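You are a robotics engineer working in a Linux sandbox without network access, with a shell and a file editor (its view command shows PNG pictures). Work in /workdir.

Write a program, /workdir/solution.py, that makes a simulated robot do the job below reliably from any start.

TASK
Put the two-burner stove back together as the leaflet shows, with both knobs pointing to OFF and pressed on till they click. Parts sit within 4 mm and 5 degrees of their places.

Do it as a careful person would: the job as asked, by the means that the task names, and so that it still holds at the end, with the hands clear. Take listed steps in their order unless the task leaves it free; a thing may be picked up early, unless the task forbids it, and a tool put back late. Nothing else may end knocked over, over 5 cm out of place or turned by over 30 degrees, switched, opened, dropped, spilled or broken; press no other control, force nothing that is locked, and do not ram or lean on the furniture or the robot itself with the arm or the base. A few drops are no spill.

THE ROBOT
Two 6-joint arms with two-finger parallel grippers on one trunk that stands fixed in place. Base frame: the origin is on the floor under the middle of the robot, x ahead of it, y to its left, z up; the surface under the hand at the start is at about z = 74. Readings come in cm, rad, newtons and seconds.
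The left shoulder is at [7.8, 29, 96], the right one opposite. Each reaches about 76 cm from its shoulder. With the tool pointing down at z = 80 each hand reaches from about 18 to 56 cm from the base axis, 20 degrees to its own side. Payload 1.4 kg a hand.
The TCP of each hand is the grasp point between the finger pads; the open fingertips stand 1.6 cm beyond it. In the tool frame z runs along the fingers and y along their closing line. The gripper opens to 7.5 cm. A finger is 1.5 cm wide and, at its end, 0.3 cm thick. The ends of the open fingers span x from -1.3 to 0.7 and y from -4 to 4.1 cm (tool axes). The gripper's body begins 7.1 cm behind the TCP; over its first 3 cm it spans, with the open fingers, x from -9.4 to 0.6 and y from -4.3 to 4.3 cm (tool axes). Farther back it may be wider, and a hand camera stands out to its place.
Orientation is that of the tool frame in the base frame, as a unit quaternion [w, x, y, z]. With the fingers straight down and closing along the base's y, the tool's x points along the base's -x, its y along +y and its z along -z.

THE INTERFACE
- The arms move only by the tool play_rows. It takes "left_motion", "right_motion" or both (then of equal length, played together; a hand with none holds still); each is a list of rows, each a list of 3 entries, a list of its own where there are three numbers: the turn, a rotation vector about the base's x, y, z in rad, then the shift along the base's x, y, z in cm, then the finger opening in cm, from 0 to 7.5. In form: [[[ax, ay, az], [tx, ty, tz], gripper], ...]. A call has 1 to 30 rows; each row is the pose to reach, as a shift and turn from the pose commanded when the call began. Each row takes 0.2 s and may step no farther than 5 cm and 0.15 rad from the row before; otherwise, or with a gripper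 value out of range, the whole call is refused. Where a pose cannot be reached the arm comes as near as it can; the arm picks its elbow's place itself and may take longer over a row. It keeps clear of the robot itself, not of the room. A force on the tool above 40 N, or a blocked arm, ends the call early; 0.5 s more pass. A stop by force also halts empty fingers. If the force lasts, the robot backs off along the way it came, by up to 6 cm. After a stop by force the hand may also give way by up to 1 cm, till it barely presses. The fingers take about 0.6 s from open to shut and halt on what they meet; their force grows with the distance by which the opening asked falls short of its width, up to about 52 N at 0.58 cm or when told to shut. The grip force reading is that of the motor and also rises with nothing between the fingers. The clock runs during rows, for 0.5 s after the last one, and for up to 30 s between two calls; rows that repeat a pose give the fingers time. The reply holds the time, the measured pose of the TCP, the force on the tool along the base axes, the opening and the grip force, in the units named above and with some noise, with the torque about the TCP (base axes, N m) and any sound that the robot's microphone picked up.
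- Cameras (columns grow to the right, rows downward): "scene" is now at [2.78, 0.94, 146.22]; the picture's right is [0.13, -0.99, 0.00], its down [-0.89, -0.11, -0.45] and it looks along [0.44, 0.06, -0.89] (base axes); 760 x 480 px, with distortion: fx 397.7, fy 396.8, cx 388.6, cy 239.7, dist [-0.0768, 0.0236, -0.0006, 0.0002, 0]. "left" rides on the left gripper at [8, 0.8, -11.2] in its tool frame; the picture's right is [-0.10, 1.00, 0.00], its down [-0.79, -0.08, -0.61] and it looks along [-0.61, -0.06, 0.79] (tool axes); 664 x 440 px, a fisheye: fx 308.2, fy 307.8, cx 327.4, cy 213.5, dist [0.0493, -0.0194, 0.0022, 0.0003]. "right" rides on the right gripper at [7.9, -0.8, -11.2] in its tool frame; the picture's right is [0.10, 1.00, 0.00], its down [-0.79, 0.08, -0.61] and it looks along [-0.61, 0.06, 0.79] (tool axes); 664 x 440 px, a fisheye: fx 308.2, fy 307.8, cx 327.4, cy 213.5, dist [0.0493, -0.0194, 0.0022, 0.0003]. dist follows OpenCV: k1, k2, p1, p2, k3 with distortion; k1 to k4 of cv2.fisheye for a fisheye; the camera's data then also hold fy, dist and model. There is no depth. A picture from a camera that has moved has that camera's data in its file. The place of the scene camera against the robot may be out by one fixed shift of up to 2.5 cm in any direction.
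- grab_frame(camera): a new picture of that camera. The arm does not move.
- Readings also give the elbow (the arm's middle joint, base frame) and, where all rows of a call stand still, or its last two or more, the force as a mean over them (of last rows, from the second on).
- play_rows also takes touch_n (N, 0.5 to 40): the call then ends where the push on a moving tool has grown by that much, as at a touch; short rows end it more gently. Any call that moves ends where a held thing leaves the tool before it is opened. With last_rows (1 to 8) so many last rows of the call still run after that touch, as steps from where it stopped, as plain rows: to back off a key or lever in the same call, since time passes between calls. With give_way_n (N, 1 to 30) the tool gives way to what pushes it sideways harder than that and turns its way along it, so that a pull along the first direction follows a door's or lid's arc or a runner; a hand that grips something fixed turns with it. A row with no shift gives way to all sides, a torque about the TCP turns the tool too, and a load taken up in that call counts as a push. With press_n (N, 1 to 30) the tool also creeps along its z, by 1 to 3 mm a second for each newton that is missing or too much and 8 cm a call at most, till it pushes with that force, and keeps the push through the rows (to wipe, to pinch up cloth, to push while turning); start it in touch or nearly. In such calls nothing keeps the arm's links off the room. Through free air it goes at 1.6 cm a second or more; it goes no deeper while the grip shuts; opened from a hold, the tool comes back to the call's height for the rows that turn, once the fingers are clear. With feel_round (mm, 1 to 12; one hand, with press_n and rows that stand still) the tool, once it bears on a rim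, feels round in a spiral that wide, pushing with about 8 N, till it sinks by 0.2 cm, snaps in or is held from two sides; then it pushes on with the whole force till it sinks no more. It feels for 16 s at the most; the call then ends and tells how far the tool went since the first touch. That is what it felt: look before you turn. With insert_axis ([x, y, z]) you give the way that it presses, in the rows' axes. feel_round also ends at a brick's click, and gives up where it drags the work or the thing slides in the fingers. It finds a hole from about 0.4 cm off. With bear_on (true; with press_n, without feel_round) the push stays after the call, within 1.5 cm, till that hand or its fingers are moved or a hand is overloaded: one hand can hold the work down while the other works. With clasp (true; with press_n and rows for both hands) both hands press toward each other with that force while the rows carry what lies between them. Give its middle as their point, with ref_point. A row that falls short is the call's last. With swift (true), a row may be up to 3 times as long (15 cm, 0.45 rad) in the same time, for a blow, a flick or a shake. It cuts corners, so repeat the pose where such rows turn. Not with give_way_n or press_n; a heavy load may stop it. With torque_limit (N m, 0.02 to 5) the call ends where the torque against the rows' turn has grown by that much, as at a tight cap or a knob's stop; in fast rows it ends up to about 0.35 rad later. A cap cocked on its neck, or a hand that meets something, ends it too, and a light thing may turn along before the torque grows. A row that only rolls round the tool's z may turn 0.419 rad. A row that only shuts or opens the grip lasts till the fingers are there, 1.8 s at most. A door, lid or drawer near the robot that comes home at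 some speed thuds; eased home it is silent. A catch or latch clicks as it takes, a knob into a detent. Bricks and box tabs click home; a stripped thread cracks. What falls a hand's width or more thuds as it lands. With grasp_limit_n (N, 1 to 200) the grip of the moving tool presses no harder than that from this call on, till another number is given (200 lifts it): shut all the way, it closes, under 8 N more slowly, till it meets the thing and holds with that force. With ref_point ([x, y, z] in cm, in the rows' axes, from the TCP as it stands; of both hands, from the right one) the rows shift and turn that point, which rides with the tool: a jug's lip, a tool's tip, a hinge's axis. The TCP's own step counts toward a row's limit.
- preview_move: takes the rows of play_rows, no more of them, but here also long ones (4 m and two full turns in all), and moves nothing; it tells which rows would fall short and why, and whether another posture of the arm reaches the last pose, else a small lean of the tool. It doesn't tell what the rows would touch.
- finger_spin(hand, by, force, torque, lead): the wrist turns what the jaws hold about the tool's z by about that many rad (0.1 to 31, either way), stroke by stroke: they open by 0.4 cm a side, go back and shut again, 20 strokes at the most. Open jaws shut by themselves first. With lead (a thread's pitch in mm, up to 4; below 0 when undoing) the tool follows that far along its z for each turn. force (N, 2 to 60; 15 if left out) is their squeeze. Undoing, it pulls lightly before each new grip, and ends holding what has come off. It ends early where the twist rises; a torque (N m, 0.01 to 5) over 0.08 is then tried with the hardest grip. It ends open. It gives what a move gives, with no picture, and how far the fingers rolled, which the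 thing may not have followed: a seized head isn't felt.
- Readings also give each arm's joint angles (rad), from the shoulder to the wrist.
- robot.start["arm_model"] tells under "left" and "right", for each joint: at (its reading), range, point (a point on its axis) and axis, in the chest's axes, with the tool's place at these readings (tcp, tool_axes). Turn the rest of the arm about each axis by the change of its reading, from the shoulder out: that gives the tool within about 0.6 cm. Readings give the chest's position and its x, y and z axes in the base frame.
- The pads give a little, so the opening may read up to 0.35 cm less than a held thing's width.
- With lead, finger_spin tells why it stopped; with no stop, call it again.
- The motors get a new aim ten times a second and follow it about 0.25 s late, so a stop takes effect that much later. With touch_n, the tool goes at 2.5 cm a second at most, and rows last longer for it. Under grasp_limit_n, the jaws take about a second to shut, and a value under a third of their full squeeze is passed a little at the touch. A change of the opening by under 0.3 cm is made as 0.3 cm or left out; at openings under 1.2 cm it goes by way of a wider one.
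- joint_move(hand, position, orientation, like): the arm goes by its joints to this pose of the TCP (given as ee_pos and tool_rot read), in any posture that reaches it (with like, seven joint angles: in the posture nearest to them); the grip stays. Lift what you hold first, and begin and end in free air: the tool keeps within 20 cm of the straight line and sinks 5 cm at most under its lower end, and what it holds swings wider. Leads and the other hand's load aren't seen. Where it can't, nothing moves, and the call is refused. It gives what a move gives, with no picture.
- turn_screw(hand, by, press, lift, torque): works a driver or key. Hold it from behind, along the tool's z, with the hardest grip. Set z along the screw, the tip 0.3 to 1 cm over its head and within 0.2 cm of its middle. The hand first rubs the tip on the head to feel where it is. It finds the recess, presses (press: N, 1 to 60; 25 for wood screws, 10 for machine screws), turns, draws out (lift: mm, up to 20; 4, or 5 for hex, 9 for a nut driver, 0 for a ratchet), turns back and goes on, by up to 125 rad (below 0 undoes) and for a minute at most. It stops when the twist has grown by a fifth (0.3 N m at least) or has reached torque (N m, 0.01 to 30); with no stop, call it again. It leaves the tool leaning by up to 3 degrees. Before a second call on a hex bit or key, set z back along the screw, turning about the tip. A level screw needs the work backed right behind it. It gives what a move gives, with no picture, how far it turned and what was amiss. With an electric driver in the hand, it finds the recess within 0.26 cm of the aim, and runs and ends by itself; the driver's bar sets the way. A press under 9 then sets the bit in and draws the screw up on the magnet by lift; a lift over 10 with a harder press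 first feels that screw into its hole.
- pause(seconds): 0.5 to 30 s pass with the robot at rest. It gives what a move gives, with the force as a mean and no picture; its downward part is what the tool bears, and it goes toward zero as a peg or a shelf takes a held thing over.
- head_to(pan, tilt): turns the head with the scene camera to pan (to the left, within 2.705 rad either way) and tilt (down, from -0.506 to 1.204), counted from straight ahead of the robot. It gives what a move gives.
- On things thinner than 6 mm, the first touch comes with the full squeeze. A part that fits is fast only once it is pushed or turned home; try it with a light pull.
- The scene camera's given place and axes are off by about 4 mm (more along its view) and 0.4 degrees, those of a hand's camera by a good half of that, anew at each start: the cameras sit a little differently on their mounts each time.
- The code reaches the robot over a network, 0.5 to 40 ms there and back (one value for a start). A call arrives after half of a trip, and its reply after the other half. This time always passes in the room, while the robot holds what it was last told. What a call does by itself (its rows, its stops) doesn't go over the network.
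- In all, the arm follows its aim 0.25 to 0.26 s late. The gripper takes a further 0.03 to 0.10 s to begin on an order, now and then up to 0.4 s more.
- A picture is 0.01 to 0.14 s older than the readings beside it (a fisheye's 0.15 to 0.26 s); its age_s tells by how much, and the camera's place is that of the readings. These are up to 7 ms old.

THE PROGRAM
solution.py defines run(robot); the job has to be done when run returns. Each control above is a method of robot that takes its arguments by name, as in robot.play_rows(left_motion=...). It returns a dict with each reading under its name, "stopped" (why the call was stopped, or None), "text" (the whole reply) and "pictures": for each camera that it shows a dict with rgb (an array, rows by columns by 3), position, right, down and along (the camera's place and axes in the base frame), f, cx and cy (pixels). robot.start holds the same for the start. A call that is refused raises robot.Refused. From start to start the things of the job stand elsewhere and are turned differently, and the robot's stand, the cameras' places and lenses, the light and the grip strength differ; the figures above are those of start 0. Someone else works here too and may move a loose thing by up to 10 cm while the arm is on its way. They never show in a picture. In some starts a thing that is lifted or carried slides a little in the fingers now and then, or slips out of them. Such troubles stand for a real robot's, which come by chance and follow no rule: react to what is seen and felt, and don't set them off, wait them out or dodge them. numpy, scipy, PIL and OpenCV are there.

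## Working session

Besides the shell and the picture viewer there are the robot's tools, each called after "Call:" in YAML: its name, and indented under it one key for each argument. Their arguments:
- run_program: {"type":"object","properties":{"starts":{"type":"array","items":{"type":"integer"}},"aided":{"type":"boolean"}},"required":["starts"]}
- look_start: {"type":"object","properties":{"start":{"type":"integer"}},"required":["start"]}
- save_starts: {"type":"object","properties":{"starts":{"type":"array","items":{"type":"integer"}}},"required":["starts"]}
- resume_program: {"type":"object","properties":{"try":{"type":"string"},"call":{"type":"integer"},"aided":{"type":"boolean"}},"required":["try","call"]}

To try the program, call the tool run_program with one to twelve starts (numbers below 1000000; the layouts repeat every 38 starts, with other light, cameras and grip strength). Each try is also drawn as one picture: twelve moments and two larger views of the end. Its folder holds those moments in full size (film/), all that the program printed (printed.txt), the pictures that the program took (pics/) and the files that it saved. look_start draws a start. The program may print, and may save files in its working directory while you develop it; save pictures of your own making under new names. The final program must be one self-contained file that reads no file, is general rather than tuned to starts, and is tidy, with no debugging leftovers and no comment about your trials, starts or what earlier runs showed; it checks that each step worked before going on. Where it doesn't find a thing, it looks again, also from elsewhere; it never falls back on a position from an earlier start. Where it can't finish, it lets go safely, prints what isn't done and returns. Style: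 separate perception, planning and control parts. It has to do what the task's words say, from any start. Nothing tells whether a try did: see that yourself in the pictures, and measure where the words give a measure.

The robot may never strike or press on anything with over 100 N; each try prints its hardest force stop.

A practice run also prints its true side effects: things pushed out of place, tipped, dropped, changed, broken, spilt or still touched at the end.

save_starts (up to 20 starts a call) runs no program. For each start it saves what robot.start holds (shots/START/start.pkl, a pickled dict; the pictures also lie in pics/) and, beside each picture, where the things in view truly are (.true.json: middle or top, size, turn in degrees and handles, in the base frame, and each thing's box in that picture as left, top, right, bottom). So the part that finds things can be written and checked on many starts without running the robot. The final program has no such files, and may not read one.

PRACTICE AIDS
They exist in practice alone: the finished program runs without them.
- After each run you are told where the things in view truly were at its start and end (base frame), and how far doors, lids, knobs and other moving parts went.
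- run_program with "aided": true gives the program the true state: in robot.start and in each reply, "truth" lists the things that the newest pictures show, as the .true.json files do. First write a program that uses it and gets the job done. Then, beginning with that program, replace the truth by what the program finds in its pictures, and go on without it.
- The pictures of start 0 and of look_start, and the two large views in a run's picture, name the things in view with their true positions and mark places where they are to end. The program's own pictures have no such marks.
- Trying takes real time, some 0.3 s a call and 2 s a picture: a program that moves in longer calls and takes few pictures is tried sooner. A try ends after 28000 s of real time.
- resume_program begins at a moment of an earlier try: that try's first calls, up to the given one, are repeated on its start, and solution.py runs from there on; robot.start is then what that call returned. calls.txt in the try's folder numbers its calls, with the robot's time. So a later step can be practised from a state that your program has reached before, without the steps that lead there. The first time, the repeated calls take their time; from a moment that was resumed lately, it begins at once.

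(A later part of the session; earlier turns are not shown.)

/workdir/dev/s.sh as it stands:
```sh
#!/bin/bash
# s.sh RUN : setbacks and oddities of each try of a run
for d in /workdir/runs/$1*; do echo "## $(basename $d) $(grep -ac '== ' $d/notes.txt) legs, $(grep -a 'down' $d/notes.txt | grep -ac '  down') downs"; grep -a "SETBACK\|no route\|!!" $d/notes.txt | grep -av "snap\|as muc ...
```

Call:
run_program:
  starts: [170,207,208,209,210,211,212,213,214,215,228,229]
  aided: true

```text
start 170: the program ran to its end; ended at 788 s after 444 calls; force stops 0; side effects: none; picture: runs/035_start170/film.png
truly, at the start (base frame, cm): two-burner stove middle [43.1, -2.8, 77.7], turned -90.0 degrees; drip pan middle [36.1, 48.3, 75.0], turned -95.0 degrees; large burner cup middle [54.6, -32.6, 75.4], turned 129.0 degrees; large flame ring middle [49.0, 31.3, 75.2], turned -95.0 degrees; large burner cap middle [37.7, -33.4, 75.0], turned -19.0 degrees; pan support middle [54.8, 46.6, 77.0], turned -95.0 degrees; drip pan middle [30.0, -49.5, 75.0], turned 24.0 degrees; small burner cup middle [58.2, 30.6, 75.4], turned -95.0 degrees; small flame ring middle [46.8, -35.4, 75.2], turned -91.0 degrees; small burner cap middle [41.0, 29.6, 75.0], turned 42.0 degrees; pan support middle [51.2, -51.1, 77.0], turned -91.0 degrees; stove knob middle [28.9, 34.5, 75.5], turned 46.0 degrees; stove knob middle [28.4, -35.2, 75.5], turned -161.0 degrees; blue stove tray middle [42.3, -45.7, 74.6], turned -91.0 degrees; stove leaflet middle [69.3, -4.0, 87.3], turned -90.0 degrees
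truly, at the end (base frame, cm): two-burner stove middle [43.1, -2.8, 77.7], turned -90.0 degrees; drip pan middle [45.4, 9.1, 80.8], turned -138.0 degrees; large burner cup middle [45.4, 9.1, 81.5], turned 99.0 degrees; large flame ring middle [45.4, 9.0, 82.7], turned -155.0 degrees; large burner cap middle [45.4, 9.0, 83.6], turned 101.0 degrees; pan support middle [45.3, 9.2, 82.8], turned -90.0 degrees; drip pan middle [45.4, -14.8, 80.8], turned 99.0 degrees; small burner cup middle [45.5, -14.9, 81.5], turned -140.0 degrees; small flame ring middle [45.3, -14.9, 82.7], turned -76.0 degrees; small burner cap middle [45.4, -15.0, 83.6], turned 42.0 degrees; pan support middle [45.4, -14.9, 82.8], turned -90.0 degrees; stove knob middle [31.9, 2.2, 81.5], turned -90.0 degrees; stove knob middle [31.9, -7.8, 81.5], turned -90.0 degrees; blue stove tray middle [42.3, -45.7, 74.6], turned -91.0 degrees; green stove tray middle [45.4, 42.0, 74.6], turned -95.0 degrees

start 207: the program ran to its end; ended at 912 s after 471 calls; force stops 0; side effects: none; picture: runs/035_start207/film.png
truly, at the start (base frame, cm): two-burner stove middle [46.5, 2.3, 77.7], turned -88.0 degrees; drip pan middle [36.9, 49.6, 75.0], turned -90.0 degrees; large burner cup middle [64.9, -28.7, 75.4], turned 115.0 degrees; large flame ring middle [53.0, 32.3, 75.2], turned -16.0 degrees; large burner cap middle [42.4, -30.9, 75.0], turned -88.0 degrees; pan support middle [55.7, 49.5, 77.0], turned -90.0 degrees; drip pan middle [35.7, -45.8, 75.0], turned 104.0 degrees; small burner cup middle [62.5, 35.7, 75.4], turned -38.0 degrees; small flame ring middle [51.6, -30.5, 75.2], turned -88.0 degrees; small burner cap middle [40.0, 31.5, 75.0], turned -31.0 degrees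; pan support middle [56.9, -46.0, 77.0], turned -88.0 degrees; stove knob middle [32.8, 33.7, 75.5], turned -55.0 degrees; stove knob middle [35.1, -33.3, 75.5], turned -34.0 degrees; blue stove tray middle [47.6, -41.1, 74.6], turned -88.0 degrees; green stove tray middle [46.8, 44.2, 74.6], turned -90.0 degrees
truly, at the end (base frame, cm): two-burner stove middle [46.5, 2.3, 77.7], turned -88.0 degrees; drip pan middle [48.4, 14.4, 80.8], turned -133.0 degrees; large burner cup middle [48.3, 14.4, 81.5], turned 134.0 degrees; large flame ring middle [48.3, 14.3, 82.7], turned -90.0 degrees; large burner cap middle [48.4, 14.3, 83.6], turned -55.0 degrees; pan support middle [48.4, 14.4, 82.8], turned -88.0 degrees; drip pan middle [49.2, -9.7, 80.8], turned -179.0 degrees; small burner cup middle [49.2, -9.6, 81.5], turned -80.0 degrees; small flame ring middle [49.2, -9.5, 82.7], turned -70.0 degrees; small burner cap middle [49.2, -9.5, 83.6], turned -118.0 degrees; pan support middle [49.3, -9.6, 82.8], turned -88.0 degrees; stove knob middle [35.1, 6.9, 81.5], turned -88.0 degrees; stove knob middle [35.5, -3.1, 81.5], turned -88.0 degrees; green stove tray middle [46.8, 44.2, 74.6], turned -90.0 degrees; blue stove tray middle [47.6, -41.1, 74.6], turned -87.0 degrees

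start 208: the program ran to its end; ended at 850 s after 457 calls; force stops 0; side effects: none; picture: runs/035_start208/film.png
truly, at the start (base frame, cm): two-burner stove middle [43.1, -2.8, 77.7], turned -90.0 degrees; drip pan middle [36.1, 48.3, 75.0], turned -95.0 degrees; large burner cup middle [54.6, -32.5, 75.4], turned 129.0 degrees; large flame ring middle [49.0, 31.3, 75.2], turned -95.0 degrees; large burner cap middle [37.7, -33.4, 75.0], turned -19.0 degrees; pan support middle [54.8, 46.6, 77.0], turned -95.0 degrees; drip pan middle [30.0, -49.5, 75.0], turned 24.0 degrees; small burner cup middle [58.2, 30.6, 75.4], turned -95.0 degrees; small flame ring middle [46.8, -35.4, 75.2], turned -91.0 degrees; small burner cap middle [40.9, 29.7, 75.0], turned 42.0 degrees; pan support middle [51.3, -51.1, 77.0], turned -91.0 degrees; stove knob middle [28.9, 34.5, 75.5], turned 46.0 degrees; stove knob middle [28.4, -35.2, 75.5], turned -161.0 degrees; green stove tray middle [45.4, 42.0, 74.6], turned -95.0 degrees; blue stove tray middle [42.3, -45.7, 74.6], turned -91.0 degrees; stove leaflet middle [69.3, -4.0, 87.3], turned -90.0 degrees
truly, at the end (base frame, cm): two-burner stove middle [43.1, -2.8, 77.7], turned -90.0 degrees; drip pan middle [45.5, 9.2, 80.8], turned -147.0 degrees; large burner cup middle [45.3, 9.1, 81.5], turned 99.0 degrees; large flame ring middle [45.3, 9.1, 82.7], turned -154.0 degrees; large burner cap middle [45.2, 9.1, 83.6], turned 101.0 degrees; pan support middle [45.5, 9.2, 82.8], turned -90.0 degrees; drip pan middle [45.4, -14.8, 80.8], turned 98.0 degrees; small burner cup middle [45.3, -14.8, 81.5], turned -139.0 degrees; small flame ring middle [45.3, -14.8, 82.7], turned -61.0 degrees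; small burner cap middle [45.3, -14.8, 83.6], turned 71.0 degrees; pan support middle [45.5, -14.8, 82.8], turned -90.0 degrees; stove knob middle [31.9, 2.2, 81.5], turned -89.0 degrees; stove knob middle [31.9, -7.8, 81.5], turned -90.0 degrees; blue stove tray middle [42.3, -45.7, 74.6], turned -91.0 degrees; green stove tray middle [45.4, 42.0, 74.6], turned -95.0 degrees

start 209: the program ran to its end; ended at 767 s after 459 calls; force stops 0; side effects: none; picture: runs/035_start209/film.png
truly, at the start (base frame, cm): two-burner stove middle [43.4, 2.8, 77.7], turned -88.0 degrees; drip pan middle [38.4, 50.7, 75.0], turned -86.0 degrees; large burner cup middle [62.0, -27.6, 75.4], turned 8.0 degrees; large flame ring middle [53.5, 35.8, 75.2], turned -86.0 degrees; large burner cap middle [43.9, -29.9, 75.0], turned -93.0 degrees; pan support middle [57.1, 51.7, 77.0], turned -86.0 degrees; drip pan middle [39.3, -48.8, 75.0], turned 173.0 degrees; small burner cup middle [62.7, 36.4, 75.4], turned -86.0 degrees; small flame ring middle [52.2, -31.8, 75.2], turned 165.0 degrees; small burner cap middle [45.6, 37.7, 75.0], turned -56.0 degrees; pan support middle [57.0, -46.2, 77.0], turned -93.0 degrees; stove knob middle [33.3, 39.0, 75.5], turned 65.0 degrees; stove knob middle [36.6, -36.5, 75.5], turned -174.0 degrees; blue stove tray middle [48.2, -40.5, 74.6], turned -93.0 degrees; green stove tray middle [48.5, 45.9, 74.6], turned -86.0 degrees
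truly, at the end (base frame, cm): two-burner stove middle [43.4, 2.8, 77.7], turned -88.0 degrees; drip pan middle [45.2, 14.8, 80.8], turned -146.0 degrees; large burner cup middle [45.2, 14.9, 81.5], turned 55.0 degrees; large flame ring middle [45.1, 14.9, 82.7], turned -129.0 degrees; large burner cap middle [45.1, 15.0, 83.6], turned -60.0 degrees; pan support middle [45.4, 14.9, 82.8], turned -88.0 degrees; drip pan middle [46.1, -9.3, 80.8], turned -127.0 degrees; small burner cup middle [46.1, -9.2, 81.5], turned -129.0 degrees; small flame ring middle [46.1, -9.2, 82.7], turned -163.0 degrees; small burner cap middle [46.1, -9.2, 83.6], turned -115.0 degrees; pan support middle [46.1, -9.2, 82.8], turned -88.0 degrees; stove knob middle [32.0, 7.4, 81.5], turned -88.0 degrees; stove knob middle [32.3, -2.6, 81.5], turned -88.0 degrees; green stove tray middle [48.5, 45.9, 74.6], turned -86.0 degrees; blue stove tray middle [48.2, -40.5, 74.6], turned -93.0 degrees

start 210: the program ran to its end; ended at 525 s after 165 calls; force stops 0; side effects: none; picture: runs/035_start210/film.png
truly, at the start (base frame, cm): two-burner stove middle [39.5, 12.0, 77.7], turned -90.0 degrees; drip pan middle [32.7, 61.7, 75.0], turned -87.0 degrees; large burner cup middle [56.8, -20.2, 75.4], turned -8.0 degrees; large flame ring middle [47.7, 46.6, 75.2], turned -87.0 degrees; large burner cap middle [38.8, -19.4, 75.0], turned -42.0 degrees; pan support middle [51.5, 62.5, 77.0], turned -87.0 degrees; drip pan middle [30.3, -33.9, 75.0], turned 94.0 degrees; small burner cup middle [55.5, 43.0, 75.4], turned 12.0 degrees; small flame ring middle [48.1, -22.4, 75.2], turned -130.0 degrees; small burner cap middle [38.7, 50.6, 75.0], turned -82.0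 degrees; pan support middle [51.7, -37.3, 77.0], turned -92.0 degrees; stove knob middle [29.3, 45.6, 75.5], turned -52.0 degrees; stove knob middle [29.7, -19.1, 75.5], turned -81.0 degrees; green stove tray middle [42.8, 56.7, 74.6], turned -87.0 degrees; blue stove tray middle [42.9, -31.7, 74.6], turned -92.0 degrees; stove leaflet middle [69.5, 15.1, 87.3], turned -95.0 degrees
truly, at the end (base frame, cm): two-burner stove middle [39.5, 12.0, 77.7], turned -90.0 degrees; drip pan middle [41.9, 24.0, 80.8], turned -161.0 degrees; large burner cup middle [56.8, -20.2, 75.4], turned -8.0 degrees; large flame ring middle [47.7, 46.6, 75.2], turned -87.0 degrees; large burner cap middle [38.8, -19.4, 75.0], turned -42.0 degrees; pan support middle [51.5, 62.5, 77.0], turned -87.0 degrees; drip pan middle [30.3, -33.9, 75.0], turned 94.0 degrees; small burner cup middle [55.5, 43.0, 75.4], turned 12.0 degrees; small flame ring middle [48.1, -22.4, 75.2], turned -130.0 degrees; small burner cap middle [38.7, 50.6, 75.0], turned -82.0 degrees; pan support middle [51.7, -37.3, 77.0], turned -92.0 degrees; stove knob middle [29.3, 45.6, 75.5], turned -52.0 degrees; stove knob middle [29.7, -19.1, 75.5], turned -81.0 degrees; green stove tray middle [42.8, 56.7, 74.6], turned -87.0 degrees; blue stove tray middle [42.9, -31.7, 74.6], turned -92.0 degrees
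Stopped: the right drip pan can't be brought to its place. Not in place: right drip pan, large burner cup, small burner cup, large flame ring, small flame ring, large burner cap, small burner cap, left pan support, right pan support, left knob, right knob

start 211: the program ran to its end; ended at 896 s after 507 calls; force stops 0; side effects: none; picture: runs/035_start211/film.png
truly, at the start (base frame, cm): two-burner stove middle [51.4, 7.3, 77.7], turned -94.0 degrees; drip pan middle [43.2, 55.0, 75.0], turned -90.0 degrees; large burner cup middle [64.3, -22.8, 75.4], turned -85.0 degrees; large flame ring middle [57.4, 39.1, 75.2], turned -90.0 degrees; large burner cap middle [47.8, -24.9, 75.0], turned -90.0 degrees; pan support middle [62.0, 54.8, 77.0], turned -90.0 degrees; drip pan middle [42.5, -42.9, 75.0], turned 20.0 degrees; small burner cup middle [65.1, 37.6, 75.4], turned -28.0 degrees; small flame ring middle [57.0, -24.8, 75.2], turned -90.0 degrees; small burner cap middle [48.2, 39.1, 75.0], turned -90.0 degrees; pan support middle [61.6, -40.5, 77.0], turned -90.0 degrees; stove knob middle [36.9, 37.6, 75.5], turned -158.0 degrees; stove knob middle [39.7, -23.5, 75.5], turned 69.0 degrees; green stove tray middle [53.0, 49.5, 74.6], turned -90.0 degrees; blue stove tray middle [52.6, -35.3, 74.6], turned -90.0 degrees
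truly, at the end (base frame, cm): two-burner stove middle [51.4, 7.3, 77.7], turned -94.0 degrees; drip pan middle [54.6, 19.2, 80.8], turned -138.0 degrees; large burner cup middle [54.5, 19.2, 81.5], turned -78.0 degrees; large flame ring middle [54.5, 19.3, 82.7], turned -109.0 degrees; large burner cap middle [54.5, 19.2, 83.6], turned 52.0 degrees; pan support middle [54.7, 19.2, 82.8], turned -94.0 degrees; drip pan middle [52.8, -5.0, 80.8], turned 78.0 degrees; small burner cup middle [52.9, -4.8, 81.5], turned -47.0 degrees; small flame ring middle [52.8, -4.8, 82.7], turned -63.0 degrees; small burner cap middle [52.8, -4.8, 83.6], turned -138.0 degrees; pan support middle [52.8, -4.9, 82.8], turned -94.0 degrees; stove knob middle [40.6, 13.1, 81.5], turned -94.0 degrees; stove knob middle [39.8, 3.1, 81.5], turned -94.0 degrees

start 212: the program ran to its end; ended at 771 s after 454 calls; force stops 0; side effects: none; picture: runs/035_start212/film.png
truly, at the start (base frame, cm): two-burner stove middle [46.8, 2.1, 77.7], turned -90.0 degrees; drip pan middle [37.0, 51.0, 75.0], turned -138.0 degrees; large flame ring middle [52.9, 36.7, 75.2], turned 86.0 degrees; large burner cap middle [41.2, -30.1, 75.0], turned -88.0 degrees; pan support middle [57.0, 49.8, 77.0], turned -90.0 degrees; drip pan middle [36.8, -46.2, 75.0], turned -88.0 degrees; small burner cup middle [64.4, 30.3, 75.4], turned 170.0 degrees; small flame ring middle [52.6, -31.2, 75.2], turned 144.0 degrees; small burner cap middle [43.2, 34.1, 75.0], turned -90.0 degrees; pan support middle [55.6, -45.2, 77.0], turned -88.0 degrees; stove knob middle [31.9, 34.2, 75.5], turned -24.0 degrees; stove knob middle [32.8, -35.0, 75.5], turned 39.0 degrees; blue stove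 tray middle [46.4, -40.3, 74.6], turned -88.0 degrees; green stove tray middle [48.0, 44.5, 74.6], turned -90.0 degrees
truly, at the end (base frame, cm): two-burner stove middle [46.8, 2.1, 77.7], turned -90.0 degrees; drip pan middle [49.1, 14.3, 80.8], turned 177.0 degrees; large burner cup middle [49.2, 14.2, 81.5], turned -173.0 degrees; large flame ring middle [49.1, 14.2, 82.7], turned 11.0 degrees; large burner cap middle [49.2, 14.3, 83.6], turned -56.0 degrees; pan support middle [49.1, 14.2, 82.8], turned -90.0 degrees; drip pan middle [49.1, -10.0, 80.8], turned -28.0 degrees; small burner cup middle [49.1, -9.9, 81.5], turned 123.0 degrees; small flame ring middle [49.1, -9.9, 82.7], turned 159.0 degrees; small burner cap middle [49.1, -9.8, 83.6], turned -135.0 degrees; pan support middle [49.2, -9.9, 82.8], turned -90.0 degrees; stove knob middle [35.6, 7.1, 81.5], turned -89.0 degrees; stove knob middle [35.6, -2.9, 81.5], turned -90.0 degrees; blue stove tray middle [46.4, -40.3, 74.6], turned -88.0 degrees; green stove tray middle [48.0, 44.5, 74.6], turned -90.0 degrees

start 213: the program ran to its end; ended at 800 s after 462 calls; force stops 0; side effects: none; picture: runs/035_start213/film.png
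truly, at the start (base frame, cm): two-burner stove middle [36.0, -2.9, 77.7], turned -90.0 degrees; drip pan middle [30.2, 47.5, 75.0], turned -152.0 degrees; large burner cup middle [67.7, -33.2, 75.0], turned 142.0 degrees; large flame ring middle [47.2, 29.6, 75.2], turned -88.0 degrees; large burner cap middle [38.8, -35.5, 75.0], turned -90.0 degrees; pan support middle [51.1, 45.5, 77.0], turned -88.0 degrees; drip pan middle [33.7, -51.3, 75.0], turned -90.0 degrees; small burner cup middle [56.5, 28.0, 75.4], turned -85.0 degrees; small flame ring middle [55.0, -33.3, 75.2], turned 61.0 degrees; small burner cap middle [36.1, 29.0, 75.0], turned -120.0 degrees; pan support middle [52.5, -51.2, 77.0], turned -90.0 degrees; stove knob middle [26.6, 30.8, 75.5], turned -52.0 degrees; stove knob middle [27.3, -37.9, 75.5], turned 97.0 degrees; green stove tray middle [42.3, 39.8, 74.6], turned -88.0 degrees; roti cloth middle [45.6, 68.1, 75.3], its own corners [[38.0, 68.6, 74.1], [45.6, 72.8, 74.1], [58.2, 73.2, 74.1], [46.9, 63.1, 74.1]], 30% lying open; blue stove tray middle [43.5, -45.9, 74.6], turned -90.0 degrees
truly, at the end (base frame, cm): two-burner stove middle [36.0, -2.9, 77.7], turned -90.0 degrees; drip pan middle [38.2, 9.0, 80.8], turned 164.0 degrees; large burner cup middle [38.1, 9.2, 81.5], turned -142.0 degrees; large flame ring middle [38.1, 9.2, 82.7], turned -148.0 degrees; large burner cap middle [38.0, 9.1, 83.6], turned 0.0 degrees; pan support middle [38.2, 9.1, 82.8], turned -90.0 degrees; drip pan middle [38.3, -14.7, 80.8], turned -46.0 degrees; small burner cup middle [38.3, -15.0, 81.5], turned 155.0 degrees; small flame ring middle [38.3, -14.9, 82.7], turned 150.0 degrees; small burner cap middle [38.2, -14.9, 83.6], turned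 180.0 degrees; pan support middle [38.4, -14.9, 82.8], turned -90.0 degrees; stove knob middle [24.7, 2.0, 81.5], turned -90.0 degrees; stove knob middle [24.8, -8.0, 81.5], turned -90.0 degrees; green stove tray middle [42.3, 39.8, 74.6], turned -88.0 degrees; blue stove tray middle [43.7, -45.8, 74.6], turned -90.0 degrees; roti cloth middle [45.6, 68.1, 75.3], its own corners [[38.0, 68.6, 74.1], [45.6, 72.8, 74.1], [58.2, 73.2, 74.1], [46.9, 63.1, 74.1]], 30% lying open

start 214: the program ran to its end; ended at 907 s after 226 calls; force stops 0; side effects: none; picture: runs/035_start214/film.png
truly, at the start (base frame, cm): two-burner stove middle [38.1, -8.7, 77.7], turned -90.0 degrees; drip pan middle [35.9, 43.7, 75.0], turned -98.0 degrees; large burner cup middle [58.7, -37.6, 75.4], turned -8.0 degrees; large flame ring middle [46.6, 23.7, 75.2], turned 93.0 degrees; large burner cap middle [38.9, -42.4, 75.0], turned 165.0 degrees; pan support middle [54.4, 40.7, 77.0], turned -98.0 degrees; drip pan middle [33.0, -56.6, 75.0], turned -91.0 degrees; small burner cup middle [58.9, 22.1, 75.4], turned -173.0 degrees; small flame ring middle [47.4, -41.0, 75.2], turned -91.0 degrees; small burner cap middle [38.2, 29.4, 75.0], turned -142.0 degrees; pan support middle [51.8, -56.8, 77.0], turned -91.0 degrees; stove knob middle [26.5, 25.7, 75.5], turned 137.0 degrees; stove knob middle [28.1, -39.6, 75.5], turned -179.0 degrees; blue stove tray middle [42.8, -51.3, 74.6], turned -91.0 degrees; green stove tray middle [44.8, 36.8, 74.6], turned -98.0 degrees
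truly, at the end (base frame, cm): two-burner stove middle [38.1, -8.7, 77.7], turned -90.0 degrees; drip pan middle [40.5, 3.3, 80.8], turned -144.0 degrees; large burner cup middle [53.9, -14.1, 75.0], turned 38.0 degrees; large flame ring middle [46.6, 23.7, 75.2], turned 93.0 degrees; large burner cap middle [38.9, -42.4, 75.0], turned 165.0 degrees; pan support middle [54.4, 40.7, 77.0], turned -98.0 degrees; drip pan middle [40.2, -20.8, 80.8], turned -32.0 degrees; small burner cup middle [58.9, 22.1, 75.4], turned -173.0 degrees; small flame ring middle [47.4, -41.0, 75.2], turned -91.0 degrees; small burner cap middle [38.2, 29.4, 75.0], turned -142.0 degrees; pan support middle [51.8, -56.8, 77.0], turned -91.0 degrees; stove knob middle [26.5, 25.7, 75.5], turned 137.0 degrees; stove knob middle [28.1, -39.6, 75.5], turned -179.0 degrees; blue stove tray middle [42.8, -51.3, 74.6], turned -91.0 degrees; green stove tray middle [44.8, 36.8, 74.6], turned -98.0 degrees; roti cloth middle [45.6, 63.1, 75.3], its own corners [[38.0, 63.6, 74.1], [45.6, 67.8, 74.1], [58.2, 68.2, 74.1], [46.9, 58.0, 74.1]], 30% lying open
Stopped: the large burner cup can't be brought to its place. Not in place: large burner cup, small burner cup, large flame ring, small flame ring, large burner cap, small burner cap, left pan support, right pan support, left knob, right knob

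start 215: the program ran to its end; ended at 997 s after 517 calls; force stops 0; side effects: none; picture: runs/035_start215/film.png
truly, at the start (base frame, cm): two-burner stove middle [40.5, -7.5, 77.7], turned -90.0 degrees; drip pan middle [31.9, 40.7, 75.0], turned 113.0 degrees; large burner cup middle [73.4, -35.3, 75.0], turned 39.0 degrees; large flame ring middle [47.9, 26.3, 75.2], turned 94.0 degrees; large burner cap middle [35.3, -44.1, 75.0], turned 148.0 degrees; pan support middle [52.2, 39.8, 77.0], turned -3.0 degrees; drip pan middle [34.6, -58.5, 75.0], turned 176.0 degrees; small burner cup middle [58.6, 21.1, 75.4], turned -34.0 degrees; small flame ring middle [54.0, -42.4, 75.2], turned 89.0 degrees; small burner cap middle [37.6, 22.7, 75.0], turned -117.0 degrees; pan support middle [52.0, -55.8, 77.0], turned -90.0 degrees; stove knob middle [29.2, 23.0, 75.5], turned -68.0 degrees; stove knob middle [26.4, -43.9, 75.5], turned -41.0 degrees; green stove tray middle [43.9, 33.9, 74.6], turned -90.0 degrees; blue stove tray middle [43.0, -50.5, 74.6], turned -90.0 degrees; roti cloth middle [45.6, 63.1, 75.3], its own corners [[38.0, 63.6, 74.1], [45.6, 67.8, 74.1], [58.2, 68.2, 74.1], [46.9, 58.0, 74.1]], 30% lying open
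truly, at the end (base frame, cm): two-burner stove middle [40.5, -7.5, 77.7], turned -90.0 degrees; drip pan middle [42.9, 4.6, 80.8], turned 67.0 degrees; large burner cup middle [42.9, 4.6, 81.5], turned 112.0 degrees; large flame ring middle [42.9, 4.6, 82.7], turned 42.0 degrees; large burner cap middle [42.8, 4.5, 83.6], turned -138.0 degrees; pan support middle [42.9, 4.4, 82.8], turned 180.0 degrees; drip pan middle [42.9, -19.3, 80.8], turned -124.0 degrees; small burner cup middle [42.8, -19.6, 81.5], turned -145.0 degrees; small flame ring middle [42.7, -19.6, 82.7], turned 89.0 degrees; small burner cap middle [42.8, -19.6, 83.6], turned 162.0 degrees; pan support middle [42.8, -19.4, 82.8], turned -90.0 degrees; stove knob middle [29.3, -2.4, 81.5], turned -90.0 degrees; stove knob middle [29.3, -12.4, 81.5], turned -90.0 degrees; blue stove tray middle [43.0, -50.5, 74.6], turned -90.0 degrees; green stove tray middle [42.4, 40.3, 74.6], turned -80.0 degrees; roti cloth middle [45.5, 63.3, 75.4], its own corners [[38.0, 63.6, 74.1], [45.6, 67.8, 74.1], [58.1, 68.3, 74.1], [47.0, 58.0, 74.1]], 29% lying open

start 228: the program ran to its end; ended at 700 s after 415 calls; force stops 0; side effects: none; picture: runs/035_start228/film.png
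truly, at the start (base frame, cm): two-burner stove middle [38.4, 7.1, 77.7], turned -93.0 degrees; drip pan middle [30.8, 56.3, 75.0], turned -177.0 degrees; large burner cup middle [58.2, -26.7, 75.4], turned 15.0 degrees; large flame ring middle [47.2, 38.1, 75.2], turned 119.0 degrees; large burner cap middle [37.6, -24.6, 75.0], turned -91.0 degrees; pan support middle [51.7, 55.8, 77.0], turned -90.0 degrees; drip pan middle [32.3, -40.4, 75.0], turned -91.0 degrees; small burner cup middle [58.1, 41.2, 75.4], turned -5.0 degrees; small flame ring middle [46.8, -24.8, 75.2], turned -91.0 degrees; small burner cap middle [38.0, 40.0, 75.0], turned -90.0 degrees; pan support middle [51.1, -40.6, 77.0], turned -91.0 degrees; stove knob middle [28.8, 40.0, 75.5], turned -55.0 degrees; stove knob middle [26.7, -28.7, 75.5], turned 8.0 degrees; blue stove tray middle [42.2, -35.1, 74.6], turned -91.0 degrees; green stove tray middle [42.8, 50.4, 74.6], turned -90.0 degrees; stove leaflet middle [69.8, 11.0, 87.3], turned -85.0 degrees
truly, at the end (base frame, cm): two-burner stove middle [38.4, 7.1, 77.7], turned -93.0 degrees; drip pan middle [41.4, 19.1, 80.8], turned 119.0 degrees; large burner cup middle [41.4, 19.0, 81.5], turned 72.0 degrees; large flame ring middle [41.3, 19.1, 82.7], turned 26.0 degrees; large burner cap middle [41.3, 19.0, 83.6], turned -64.0 degrees; pan support middle [41.4, 19.0, 82.8], turned -93.0 degrees; drip pan middle [40.0, -5.0, 80.8], turned -34.0 degrees; small burner cup middle [40.1, -4.9, 81.5], turned -68.0 degrees; small flame ring middle [40.0, -5.0, 82.7], turned -64.0 degrees; small burner cap middle [40.0, -5.0, 83.6], turned -153.0 degrees; pan support middle [40.1, -5.0, 82.8], turned -93.0 degrees; stove knob middle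 [27.5, 12.7, 81.5], turned -93.0 degrees; stove knob middle [27.0, 2.7, 81.5], turned -93.0 degrees; green stove tray middle [42.8, 50.4, 74.6], turned -90.0 degrees; blue stove tray middle [42.2, -35.1, 74.6], turned -91.0 degrees

start 229: the program ran to its end; ended at 741 s after 439 calls; force stops 0; side effects: none; picture: runs/035_start229/film.png
truly, at the start (base frame, cm): two-burner stove middle [42.7, -2.7, 77.7], turned -89.0 degrees; drip pan middle [35.9, 47.2, 75.0], turned -112.0 degrees; large burner cup middle [72.7, -32.0, 75.0], turned -88.0 degrees; large flame ring middle [51.9, 29.6, 75.2], turned -88.0 degrees; large burner cap middle [31.1, -34.2, 75.0], turned 14.0 degrees; pan support middle [56.0, 45.5, 77.0], turned -88.0 degrees; drip pan middle [37.5, -52.2, 75.0], turned -89.0 degrees; small burner cup middle [59.8, 26.6, 75.4], turned 80.0 degrees; small flame ring middle [52.6, -38.1, 75.2], turned 51.0 degrees; small burner cap middle [41.2, 27.9, 75.0], turned 0.0 degrees; pan support middle [56.3, -51.9, 77.0], turned -89.0 degrees; stove knob middle [33.0, 33.3, 75.5], turned 9.0 degrees; stove knob middle [31.3, -41.5, 75.5], turned 168.0 degrees; green stove tray middle [47.1, 39.9, 74.6], turned -88.0 degrees; blue stove tray middle [47.3, -46.6, 74.6], turned -89.0 degrees; roti cloth middle [50.6, 68.1, 75.3], its own corners [[43.0, 68.6, 74.1], [50.6, 72.8, 74.1], [63.2, 73.2, 74.1], [51.9, 63.0, 74.1]], 30% lying open
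truly, at the end (base frame, cm): two-burner stove middle [42.7, -2.7, 77.7], turned -89.0 degrees; drip pan middle [44.8, 9.3, 80.8], turned -170.0 degrees; large burner cup middle [44.7, 9.3, 81.5], turned -25.0 degrees; large flame ring middle [44.7, 9.3, 82.7], turned -147.0 degrees; large burner cap middle [44.7, 9.3, 83.6], turned 120.0 degrees; pan support middle [44.7, 9.3, 82.8], turned -89.0 degrees; drip pan middle [45.3, -14.9, 80.8], turned -43.0 degrees; small burner cup middle [45.3, -14.7, 81.5], turned 112.0 degrees; small flame ring middle [45.3, -14.7, 82.7], turned 113.0 degrees; small burner cap middle [45.2, -14.6, 83.6], turned 16.0 degrees; pan support middle [45.3, -14.7, 82.8], turned -89.0 degrees; stove knob middle [31.3, 2.0, 81.5], turned -88.0 degrees; stove knob middle [31.6, -8.0, 81.5], turned -89.0 degrees; blue stove tray middle [47.3, -46.6, 74.6], turned -89.0 degrees; green stove tray middle [47.1, 39.9, 74.6], turned -88.0 degrees
```

```bash
cd /workdir/dev; ./s.sh 035 | cut -c1-170 | head -90
```

```text
## 035_start170 14 legs, 12 downs
[258,62] SETBACK it isn't where it was 6.60
## 035_start207 17 legs, 12 downs
[273,66] SETBACK it doesn't sit in the fingers as it should 4.87
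[291,69] SETBACK it isn't where it was 6.58
## 035_start208 14 legs, 12 downs
[256,60] SETBACK it isn't where it was 6.61
[270,63] SETBACK it isn't where it was 6.59
## 035_start209 13 legs, 12 downs
## 035_start210 22 legs, 1 downs
## 035_start211 16 legs, 12 downs
[277,65]    !! play_rows stopped in row 3 (left hand): the held thing left the tool []
[277,65] SETBACK stopped in row 3 (left hand): the held thing left the tool; the commanded pose i 0.00
## 035_start212 14 legs, 12 downs
## 035_start213 16 legs, 12 downs
[43,11]    !! play_rows stopped in row 26 (left hand): the held thing left the tool []
[43,11] SETBACK stopped in row 26 (left hand): the held thing left the tool; the commanded pose  0.00
## 035_start214 3 legs, 2 downs
[105,25]    !! play_rows stopped in row 17 (right hand): the held thing left the tool ['heard: thud']
[105,25] SETBACK stopped in row 17 (right hand): the held thing left the tool; the commanded pose 0.00
[117,28] no route for large burner cup [ 53.31 -14.88  74.31]
[123,30] no route for large burner cup [ 53.35 -14.87  74.26]
[129,32] no route for large burner cup [ 53.3  -14.93  74.31]
[135,34] no route for large burner cup [ 53.34 -14.77  74.22]
[141,36] no route for large burner cup [ 53.36 -14.8   74.19]
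[147,38] no route for large burner cup [ 53.34 -14.87  74.25]
## 035_start215 17 legs, 13 downs
[163,39] SETBACK it isn't where it was 6.25
[378,87]    !! play_rows stopped in row 3 (left hand): the held thing left the tool []
[378,87] SETBACK stopped in row 3 (left hand): the held thing left the tool; the commanded pose i 0.00
## 035_start228 12 legs, 12 downs
## 035_start229 15 legs, 12 downs
```

```bash
cd /workdir/dev; cat src/4_plan.py
```

```text
# ======================================================================================
# Planning: grasps, routes and paths
# ======================================================================================

TILTS = np.array([0, 8, 15, 21, 27, 32, 36, 40, 44, 48, 52, -12, -24]) * DEG
HAND_CAMERA = (8, 0, -11.2)
WRIST_MOTOR = np.vstack([circle(length, 3.4, step=1.2)[:, :3] for length in (3, 5, 7, 9.4)])
LOOK_HEIGHT = 6.0
DETOUR = 4.0                # the cost of one more leg in a route
# Poses in the air, on its edge, in which one hand offers an overturned part to the other.
MEETINGS = [pose((38, 0, 100), turn(-UP * sign * 12 * DEG) @ turn(-AHEAD * sign * 90 * DEG)) for sign in SIDE.values()]


@dataclass(eq=False)
class Grasp:
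    tool: np.ndarray            # the tool's pose in the part's frame
    width: float                # between the pads while they hold
    opening: float              # on the way in and out
    way_out: np.ndarray         # a shift, in the part's frame, that takes the open fingers clear
    cost: float
    play: tuple                 # how far the part may turn (degrees) and shift in the fingers, in the tool's axes
    exact: bool = True          # whether the part can be seated from this grasp
    shove: float = 0.0          # how far the fingers push the part ahead on their way in

    def doubt(self, tool):
        axes = np.kron(np.eye(2), tool[:3, :3]) * np.multiply(self.play, [DEG] * 3 + [1] * 3)
        return axes @ axes.T

    @property
    def entry(self):
        """The tool's pose as the fingers begin to shut, in the frame of the part as it lay."""
        return pose(AHEAD * self.shove) @ self.tool

    @property
    def clear(self):
        return pose(self.way_out) @ self.tool

    @property
    def lift(self):
        """How far the lower finger raises the part as it shuts."""
        return self.tool[:3, 1] * np.sign(np.round(self.tool[2, 1], 3)) * (self.opening - self.width) / 2

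    @property
    def held(self):
        """The part's pose in the tool's frame once the fingers are shut."""
        return inv(self.tool) @ pose(self.lift)

    def run_up(self, frame):
        """The shift from which the fingers come up to a part that stands at frame."""
        return frame[:3, :3] @ self.way_out * 0.5

    def holds(self, width):
        return -min(0.6, self.width / 2) < width - self.width < 0.6


def pinch(shape, point, tip_height, yaw, width, opening, tilt):
    """From above: the pads meet at a point, with the fingers' lowest corner at tip_height."""
    rotation = tool_rotation(yaw, tilt)
    depth = (point[2] - tip_height - Fingers.NEAR * abs(np.sin(tilt))) / np.cos(tilt)
    return Grasp(pose(point - rotation[:, 2] * (Fingers.TIP - depth), rotation), width, opening,
                 UP * (shape.height - tip_height + 0.9), (tilt / (25 * DEG)) ** 2 + (tilt < 0),
                 (2, 5, 2, 0.3, 0.15, 0.3), tilt < 38 * DEG)


def across_band(shape, height, tip_height):
    """The terms of a pinch across a round part's whole width."""
    return (0, 0, height), tip_height, 0, 2 * shape.radius, min(2 * shape.radius + 1.6, 7.5)


def aslant(lower_tip, slant, roll, opening):
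    """The tool's pose with one finger over the other, both slanting toward the part's middle."""
    rotation, upward = tool_rotation(0, slant, roll), np.array([np.cos(slant), 0, np.sin(slant)])
    return pose(lower_tip + upward * opening / 2 - rotation[:, 2] * Fingers.TIP, rotation)


def rim_pinch(roll):
    """One finger under a drip pan's rim and the other over it."""
    tool = aslant((-6.15, 0, 0.35), 56 * DEG, roll, 1.5)
    return Grasp(tool, 0.4, 1.5, np.array([-2.4, 0, 1.15]), 0, (5, 3, 3, 0.25, 0.2, 0.25))


def wall_pinch(shape, roll, slant, shove):
    """One finger under a socket's band and the other in its recess; this reaches farthest."""
    width = (shape.radius - shape.recess_radius) * np.cos(slant) + (shape.height - shape.band_bottom) * np.sin(slant)
    lower_tip = (0.35 * np.tan(slant) - 0.2 - shape.radius, 0, shape.band_bottom - 0.35)
    way_out = np.array([-2.0, 0, (2.0 + shove) / np.tan(slant + 9 * DEG)])
    return Grasp(aslant(lower_tip, slant, roll, width + 0.8), width, width + 0.8, way_out,
                 7 * slant + 1.5 * shove, (8, 4, 4, 0.3, 0.25, 0.3), False, shove)


def touches_for(shape):
    """Ways to set the fingertips on top of a small round part, to slide it."""
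    top = shape.recess_floor if isinstance(shape, Socket) else shape.height
    return [pinch(shape, (Fingers.NEAR, 0, top), top, 0, 1.3, 1.3, tilt) for tilt in TILTS[:5]]


def grasps_for(shape):
    rolls = (np.pi / 2, -np.pi / 2)
    if shape is PAN:
        return [rim_pinch(roll) for roll in rolls]
    if shape is SUPPORT:
        ways = [((-4.1, 0, 4.75), 3.9, 0, 0.45, 2.5)]
    elif shape is KNOB:
        ways = [((0, 0, 1.6), 0.95, yaw, 1.06, 2.8) for yaw in (0, np.pi)]
    elif isinstance(shape, Overturned):
        ways = [across_band(shape, shape.band_top / 2, 0.12)]
    else:
        ways = [across_band(shape, (shape.band_bottom + shape.height) / 2 - 0.1, shape.band_bottom - 0.2)]
    grasps = [pinch(shape, *way, tilt) for way, tilt in product(ways, TILTS)]
    if isinstance(shape, Socket):
        grasps += [wall_pinch(shape, *way) for way in product(rolls, (45 * DEG, 54 * DEG), (0, 0.8, 1.5, 2.2))]
    return grasps


@cache
def gripper_points(opening, least_opening):
    """Points round the gripper, the wrist, the camera and the room that the fingers sweep, in the tool's frame."""
    depth, thickness = np.array(Fingers.THICKNESS + ((-7.0, 2.45),))[::-1].T
    points = [(x, sign * y, z)
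              for z in (*np.arange(Fingers.TIP, -1.1, -0.45), -1.7, -2.4, -3.1, -3.8, -5.4, -7.0)
              for x in np.linspace(Fingers.NEAR, Fingers.FAR - Fingers.FLARE * (Fingers.TIP - z), 3)
              for y in np.linspace(least_opening / 2, opening / 2 + np.interp(z, depth, thickness), 3)
              for sign in (1, -1)]
    points += product(np.linspace(-9.4, 0.6, 5), np.linspace(-4.3, 4.3, 5), (-7.1, -10.1))
    points += [point for z in (-13, -16.5, -20) for point in circle(z, 4, centre=(-HAND_OFFSET, 0), step=3)[:, :3]]
    points += [(x, y, z) for y in (-2.4, 0, 2.4)
               for x, z in ((10.1, -11.5), (9.2, -10.3), (8.3, -9.1), (5.9, -10.9), (7.7, -13.3), (3.5, -13.5))]
    return np.array(points)


def motor_points(hand, tool):
    """Points round the motor that stands out from the far side of the wrist, in the room."""
    _, axes, points = solve_arm(hand, tool)
    return carried(pose(points[4], np.c_[axes[1], np.cross(axes[4], axes[1]), axes[4]]), WRIST_MOTOR)


def underside_points(shape):
    reach = shape.radius * (1.42 if shape is SUPPORT else 1)
    return np.vstack([circle(0, reach * share, step=2)[:, :3] for share in (1, 0.6, 0.2)])


def clearance(points, obstacles):
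    """About the least distance from points to any obstacle; negative if one lies inside."""
    least, middle = np.inf, points.mean(0)
    for shape, frame in obstacles:
        if norm((frame[:3, 3] - middle)[:2]) < 1.5 * shape.radius + 22:
            local = carried(inv(frame), points)
            least = min(least, min(solid.distance(local).min() for solid in shape.solids))
    return least


def blocks_view(shape, frame, point, eye, margin):
    point, eye = carried(inv(frame), [point, eye])
    return shape.solids[0].hides(point[None], eye, margin)[0]


def yaw_choices(shape, frame):
    """The poses that a part may be taken to have because it looks the same in each."""
    step = shape.period or 15 * DEG
    return [frame @ upright((0, 0, 0), yaw) for yaw in np.arange(0, 2 * np.pi - 0.01, step)]


@dataclass
class Leg:
    """One move: a hand takes the part as it lies at source and brings it to target."""
    hand: str
    grasp: Grasp
    source: np.ndarray
    target: np.ndarray
    cost: float
    final: bool = False         # whether target is the part's seat
    sliding: bool = False       # whether the part is slid, not carried
    handing_over: bool = False  # whether the other hand takes the part at target


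def cheapest(legs):
    return min(legs, key=lambda leg: leg.cost)


class Planner:
    def __init__(self, world, calibrations):
        self.world, self.calibrations = world, calibrations
        self.shunned = []       # (hand, tool pose) where something went wrong
        self.leeway = 0.0       # how much of the usual margins the newest plan gives up

    def obstacles(self, hand, without=None):
        return (self.world.things(without) + self.world.fixtures
                + [(TRUNK, self.calibrations[hand].base), (WALL, pose(self.world.stove[:3, 3]))])

    def shun(self, leg):
        self.shunned += [(leg.hand, frame @ leg.grasp.tool) for frame in (leg.source, leg.target)]

    def reach_cost(self, hand, tool, leeway=0.0):
        """Rises as the arm nears a joint's limit or twists its wrist; infinite out of reach."""
        angles = solve_arm(hand, self.calibrations[hand].reading_for(tool))[0]
        room = np.minimum(angles - JOINT_LOW, JOINT_HIGH - angles)
        if room.min() < max(0.14 - 0.12 * (self.leeway + leeway), 0.01):
            return np.inf
        return 0.25 * angles[5] ** 2 + ((np.maximum(0.5 - room, 0) / 0.3) ** 2).sum()

    def crowding_cost(self, hand, part, grasp, frame, tool, leeway=0.0):
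        """Rises as the gripper nears other things while it is at a part; infinite if it meets one or can't see."""
        points, obstacles = gripper_points(grasp.opening, grasp.width), self.obstacles(hand, part)
        placed, eye, slack = carried(tool, points), carried(tool, HAND_CAMERA), 0.25 * (self.leeway + leeway)
        beneath = [shape not in (STOVE, PAN, TRAY) and apart(place, frame) < 1 for shape, place in obstacles]
        heights = placed[:, 2] - min(self.world.floor_at(frame[:3, 3]), frame[2, 3])
        withdrawn = tool @ inv(grasp.tool) @ grasp.clear
        swept = np.vstack([placed, carried(withdrawn, points[points[:, 2] < -7]),
                           motor_points(hand, tool), motor_points(hand, withdrawn)])
        room = min(clearance(swept, [thing for thing, below in zip(obstacles, beneath) if not below]),
                   heights[points[:, 2] < -7].min() - 0.3)
        if (min(room - 0.1, heights.min() + 0.1, clearance(placed, compress(obstacles, beneath))) < -slack
                or blocks_view(TRUNK, self.calibrations[hand].base, frame[:3, 3], eye + 5 * UP, 1.5 - slack)
                or blocks_view(STOVE, self.world.stove, frame[:3, 3] + UP, eye + 2 * UP, -slack)):
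            return np.inf
        return (max(1.0 - room, 0) / 0.5) ** 2

    def best_stance(self, hand, part, grasp, frame, taking):
        """The cheapest way to hold a part that stands at frame with this grasp, as (cost, part's pose)."""
        grip, best = grasp.entry if taking else grasp.tool, (np.inf, None)
        options = [(self.reach_cost(hand, choice @ grip), choice) for choice in yaw_choices(part.shape, frame)]
        for cost, choice in sorted(options, key=lambda option: option[0]):
            if cost >= best[0]:
                break
            tool = choice @ grip
            cost += self.crowding_cost(hand, part, grasp, frame, tool)
            cost += min(self.reach_cost(hand, raised(tool, 3)) / 4, 3)
            cost += sum(2.0 for other, before in self.shunned
                        if other == hand and norm(gap(before, tool) / np.repeat([0.3, 3], 3)) < 1)
            best = min(best, (cost, choice), key=lambda option: option[0])
        return best

    def best_leg(self, part, grasps, source, target, final, stances):
        def stance(hand, grasp, frame, taking):
            key = hand, grasp, frame.tobytes(), taking
            if key not in stances:
                stances[key] = self.best_stance(hand, part, grasp, frame, taking)
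            return stances[key]
        best = Leg(None, None, None, None, np.inf, final)
        for hand, grasp in product(SIDE, grasps):
            if grasp.cost < best.cost and (grasp.exact or not final):
                taking, start = stance(hand, grasp, source, True)
                if grasp.cost + taking < best.cost:
                    setting, end = stance(hand, grasp, target, False)
                    if grasp.cost + taking + setting < best.cost:
                        best = Leg(hand, grasp, start, end, grasp.cost + taking + setting, final)
        return best

    def resting_places(self, part):
        """Free places on the stove's top where a part can be set down and taken anew."""
        spots = [(-2, 0), (4, 0), (-9, 12), (-9, -12), (-9, 18), (-9, -18)]
        places = [self.world.stove @ upright((x, y, 0), yaw) for x, y in spots
                  for yaw in (np.arange(4) * np.pi / 2 if part.shape is KNOB else [0])]
        return [place for place in places
                if clearance(carried(raised(place, 0.5), underside_points(part.shape)), self.world.things(part)) > 0.4]

    def best_route(self, part, source):
        """The cheapest way to carry a part from source to its seat, as (cost, first leg)."""
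        grasps, stances, goal = grasps_for(part.shape), {}, self.world.stove @ self.world.place_for(part)
        if isinstance(part.shape, Overturned):
            best = cheapest(self.best_leg(part, grasps, source, place, False, stances) for place in MEETINGS)
            return best.cost, replace(best, handing_over=True)
        best = self.best_leg(part, grasps, source, goal, True, stances)
        total = best.cost
        for place in self.resting_places(part) if total > DETOUR else []:
            first = self.best_leg(part, grasps, source, place, False, stances)
            if first.cost + DETOUR < total:
                cost = first.cost + DETOUR + self.best_leg(part, grasps, place, goal, True, stances).cost
                if cost < total:
                    best, total = first, cost
        return total, best

    def taking_over(self, hand, part, offered):
        """How a hand takes an overturned part from the other hand and stands it on the stove; None if it can't."""
        shape = OTHER_WAY_UP[part.shape]
        grasp = pinch(shape, *across_band(shape, shape.band_bottom, 0), 0)
        grasp.opening = 7.5
        sources = [offered @ upright(UP * shape.height, yaw) @ pose(rotation=turn(AHEAD * np.pi))
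                   for yaw in (np.pi / 2, -np.pi / 2)]
        source = min(sources, key=lambda frame: self.reach_cost(hand, frame @ grasp.tool, leeway=1))
        cost, target = min((self.best_stance(hand, part, grasp, place, False) for place in self.resting_places(part)),
                           key=lambda option: option[0], default=(np.inf, None))
        return Leg(hand, grasp, source, target, cost) if cost < np.inf else None

    def best_slide(self, part):
        """The cheapest way to slide a hemmed-in part toward where there is most room."""
        shifts = [pose(turn(UP * heading) @ (3 * AHEAD)) for heading in np.arange(0, 360, 20) * DEG]
        rim = carried(part.pose, circle(0.5, part.shape.radius)[:, :3])
        shift = max(shifts, key=lambda shift: clearance(carried(shift, rim), self.obstacles(part.side, part)))
        best = Leg(None, None, None, None, np.inf)
        for hand, touch in product(SIDE, touches_for(part.shape)):
            cost, source = self.best_stance(hand, part, touch, part.pose, True)
            if cost < best.cost:
                target = shift @ source
                end = target @ touch.tool
                cost += touch.cost + self.reach_cost(hand, end) + self.crowding_cost(hand, part, touch, target, end)
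                best = cheapest([best, Leg(hand, touch, source, target, cost, sliding=True)])
        return best

    def next_leg(self, part):
        """The first move of the cheapest route to the part's seat, or None if there is no route."""
        for leeway in (0.0, 0.6, 1.2):
            self.leeway = leeway
            total, best = self.best_route(part, part.pose)
            if total > DETOUR and part.shape in OTHER_WAY_UP:
                slide = self.best_slide(part)
                if slide.cost + DETOUR < total and slide.cost + DETOUR + self.best_route(part, slide.target)[0] < total:
                    return slide
            if total < np.inf:
                return best
        return None

    def still_suits(self, leg, part):
        """Whether a leg can take its part from where a closer look has shown it."""
        step, grasp = gap(leg.source, part.pose), leg.grasp
        entry, run_up = part.pose @ grasp.entry, pose(grasp.run_up(part.pose)) @ part.pose @ grasp.clear
        return (norm(step[3:5]) < 1.0 and abs(step[5]) < 1.5 and norm(step[:2]) < 7 * DEG and abs(step[2]) < 15 * DEG
                and all(self.reach_cost(leg.hand, tool, leeway=1) < np.inf for tool in (entry, run_up))
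                and self.crowding_cost(leg.hand, part, grasp, part.pose, entry, leeway=1) < np.inf)

    def can_finish(self, leg, part, held):
        """Whether a leg can bring its part to the target while it sits in the fingers as it does."""
        if not leg.final or norm(gap(leg.grasp.held, held)[:3]) < 7 * DEG:
            return True
        hand, tool = leg.hand, leg.target @ inv(held)
        return self.reach_cost(hand, tool) + self.crowding_cost(hand, part, leg.grasp, leg.target, tool) < np.inf

    def path(self, hand, start, end, points):
        """Poses, as the arm reads them, from start to end and as low as is safe; None if there are none."""
        obstacles, calibration = self.obstacles(hand), self.calibrations[hand]
        start, end = calibration.reading_for(start), calibration.reading_for(end)
        best, most_room = None, 0.0
        for height in np.arange(min(start[2, 3], end[2, 3]), 105, 1.5):
            up, across, down = arch(hand, start, end, height)
            room = min(clearance(np.vstack([carried(tool, points), motor_points(hand, tool)]), obstacles)
                       for tool in map(calibration.true_pose, across))
            if room > most_room:
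                best, most_room = up + across + down, room
            if room > 1.5:
                break
        return best


def arch(hand, start, end, height):
    """Poses up from start to a height, across, and down to end, all within reach."""
    first, last = (raised(tool, max(height - tool[2, 3], 0)) for tool in (start, end))
    up = [raised(start, rise) for rise in np.arange(2, height - start[2, 3] - 0.5, 2)]
    down = [raised(end, rise) for rise in np.arange(0, height - end[2, 3] - 0.5, 2)[::-1]]
    return [[within_reach(hand, tool) for tool in stretch] for stretch in (up, sweep(hand, first, last), down or [end])]


def sweep(hand, start, end):
    """Poses from start to end along an arc round the arm's base, with the arm drawn in early and put out late."""
    def coordinates(tool):
        swing, offset = bearing(hand, tool[:3, 3]), tool[:3, 3] - arm_base(hand)
        upended = tool[:3, :3] @ tool_rotation(0).T
        yaw = yaw_of(upended)
        return np.r_[swing, norm(offset[:2]), offset[2], wrapped(yaw - swing), turn_of(turn(-UP * yaw) @ upended)]
    first, last = coordinates(start), coordinates(end)
    count = int(max(norm(gap(start, end)[3:]) / 2.5, np.abs(last - first)[3:].max() / 0.15)) + 2
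    stations, share = np.linspace(first, last, count), np.linspace(0, 1, count)
    stations[:, 1] -= 0.7 * abs(last[1] - first[1]) * share * (1 - share)
    return [pose(arm_base(hand) + (radius * np.cos(swing), radius * np.sin(swing), height),
                 turn(UP * (swing + yaw)) @ turn(lean) @ tool_rotation(0))
            for swing, radius, height, yaw, *lean in stations]
```

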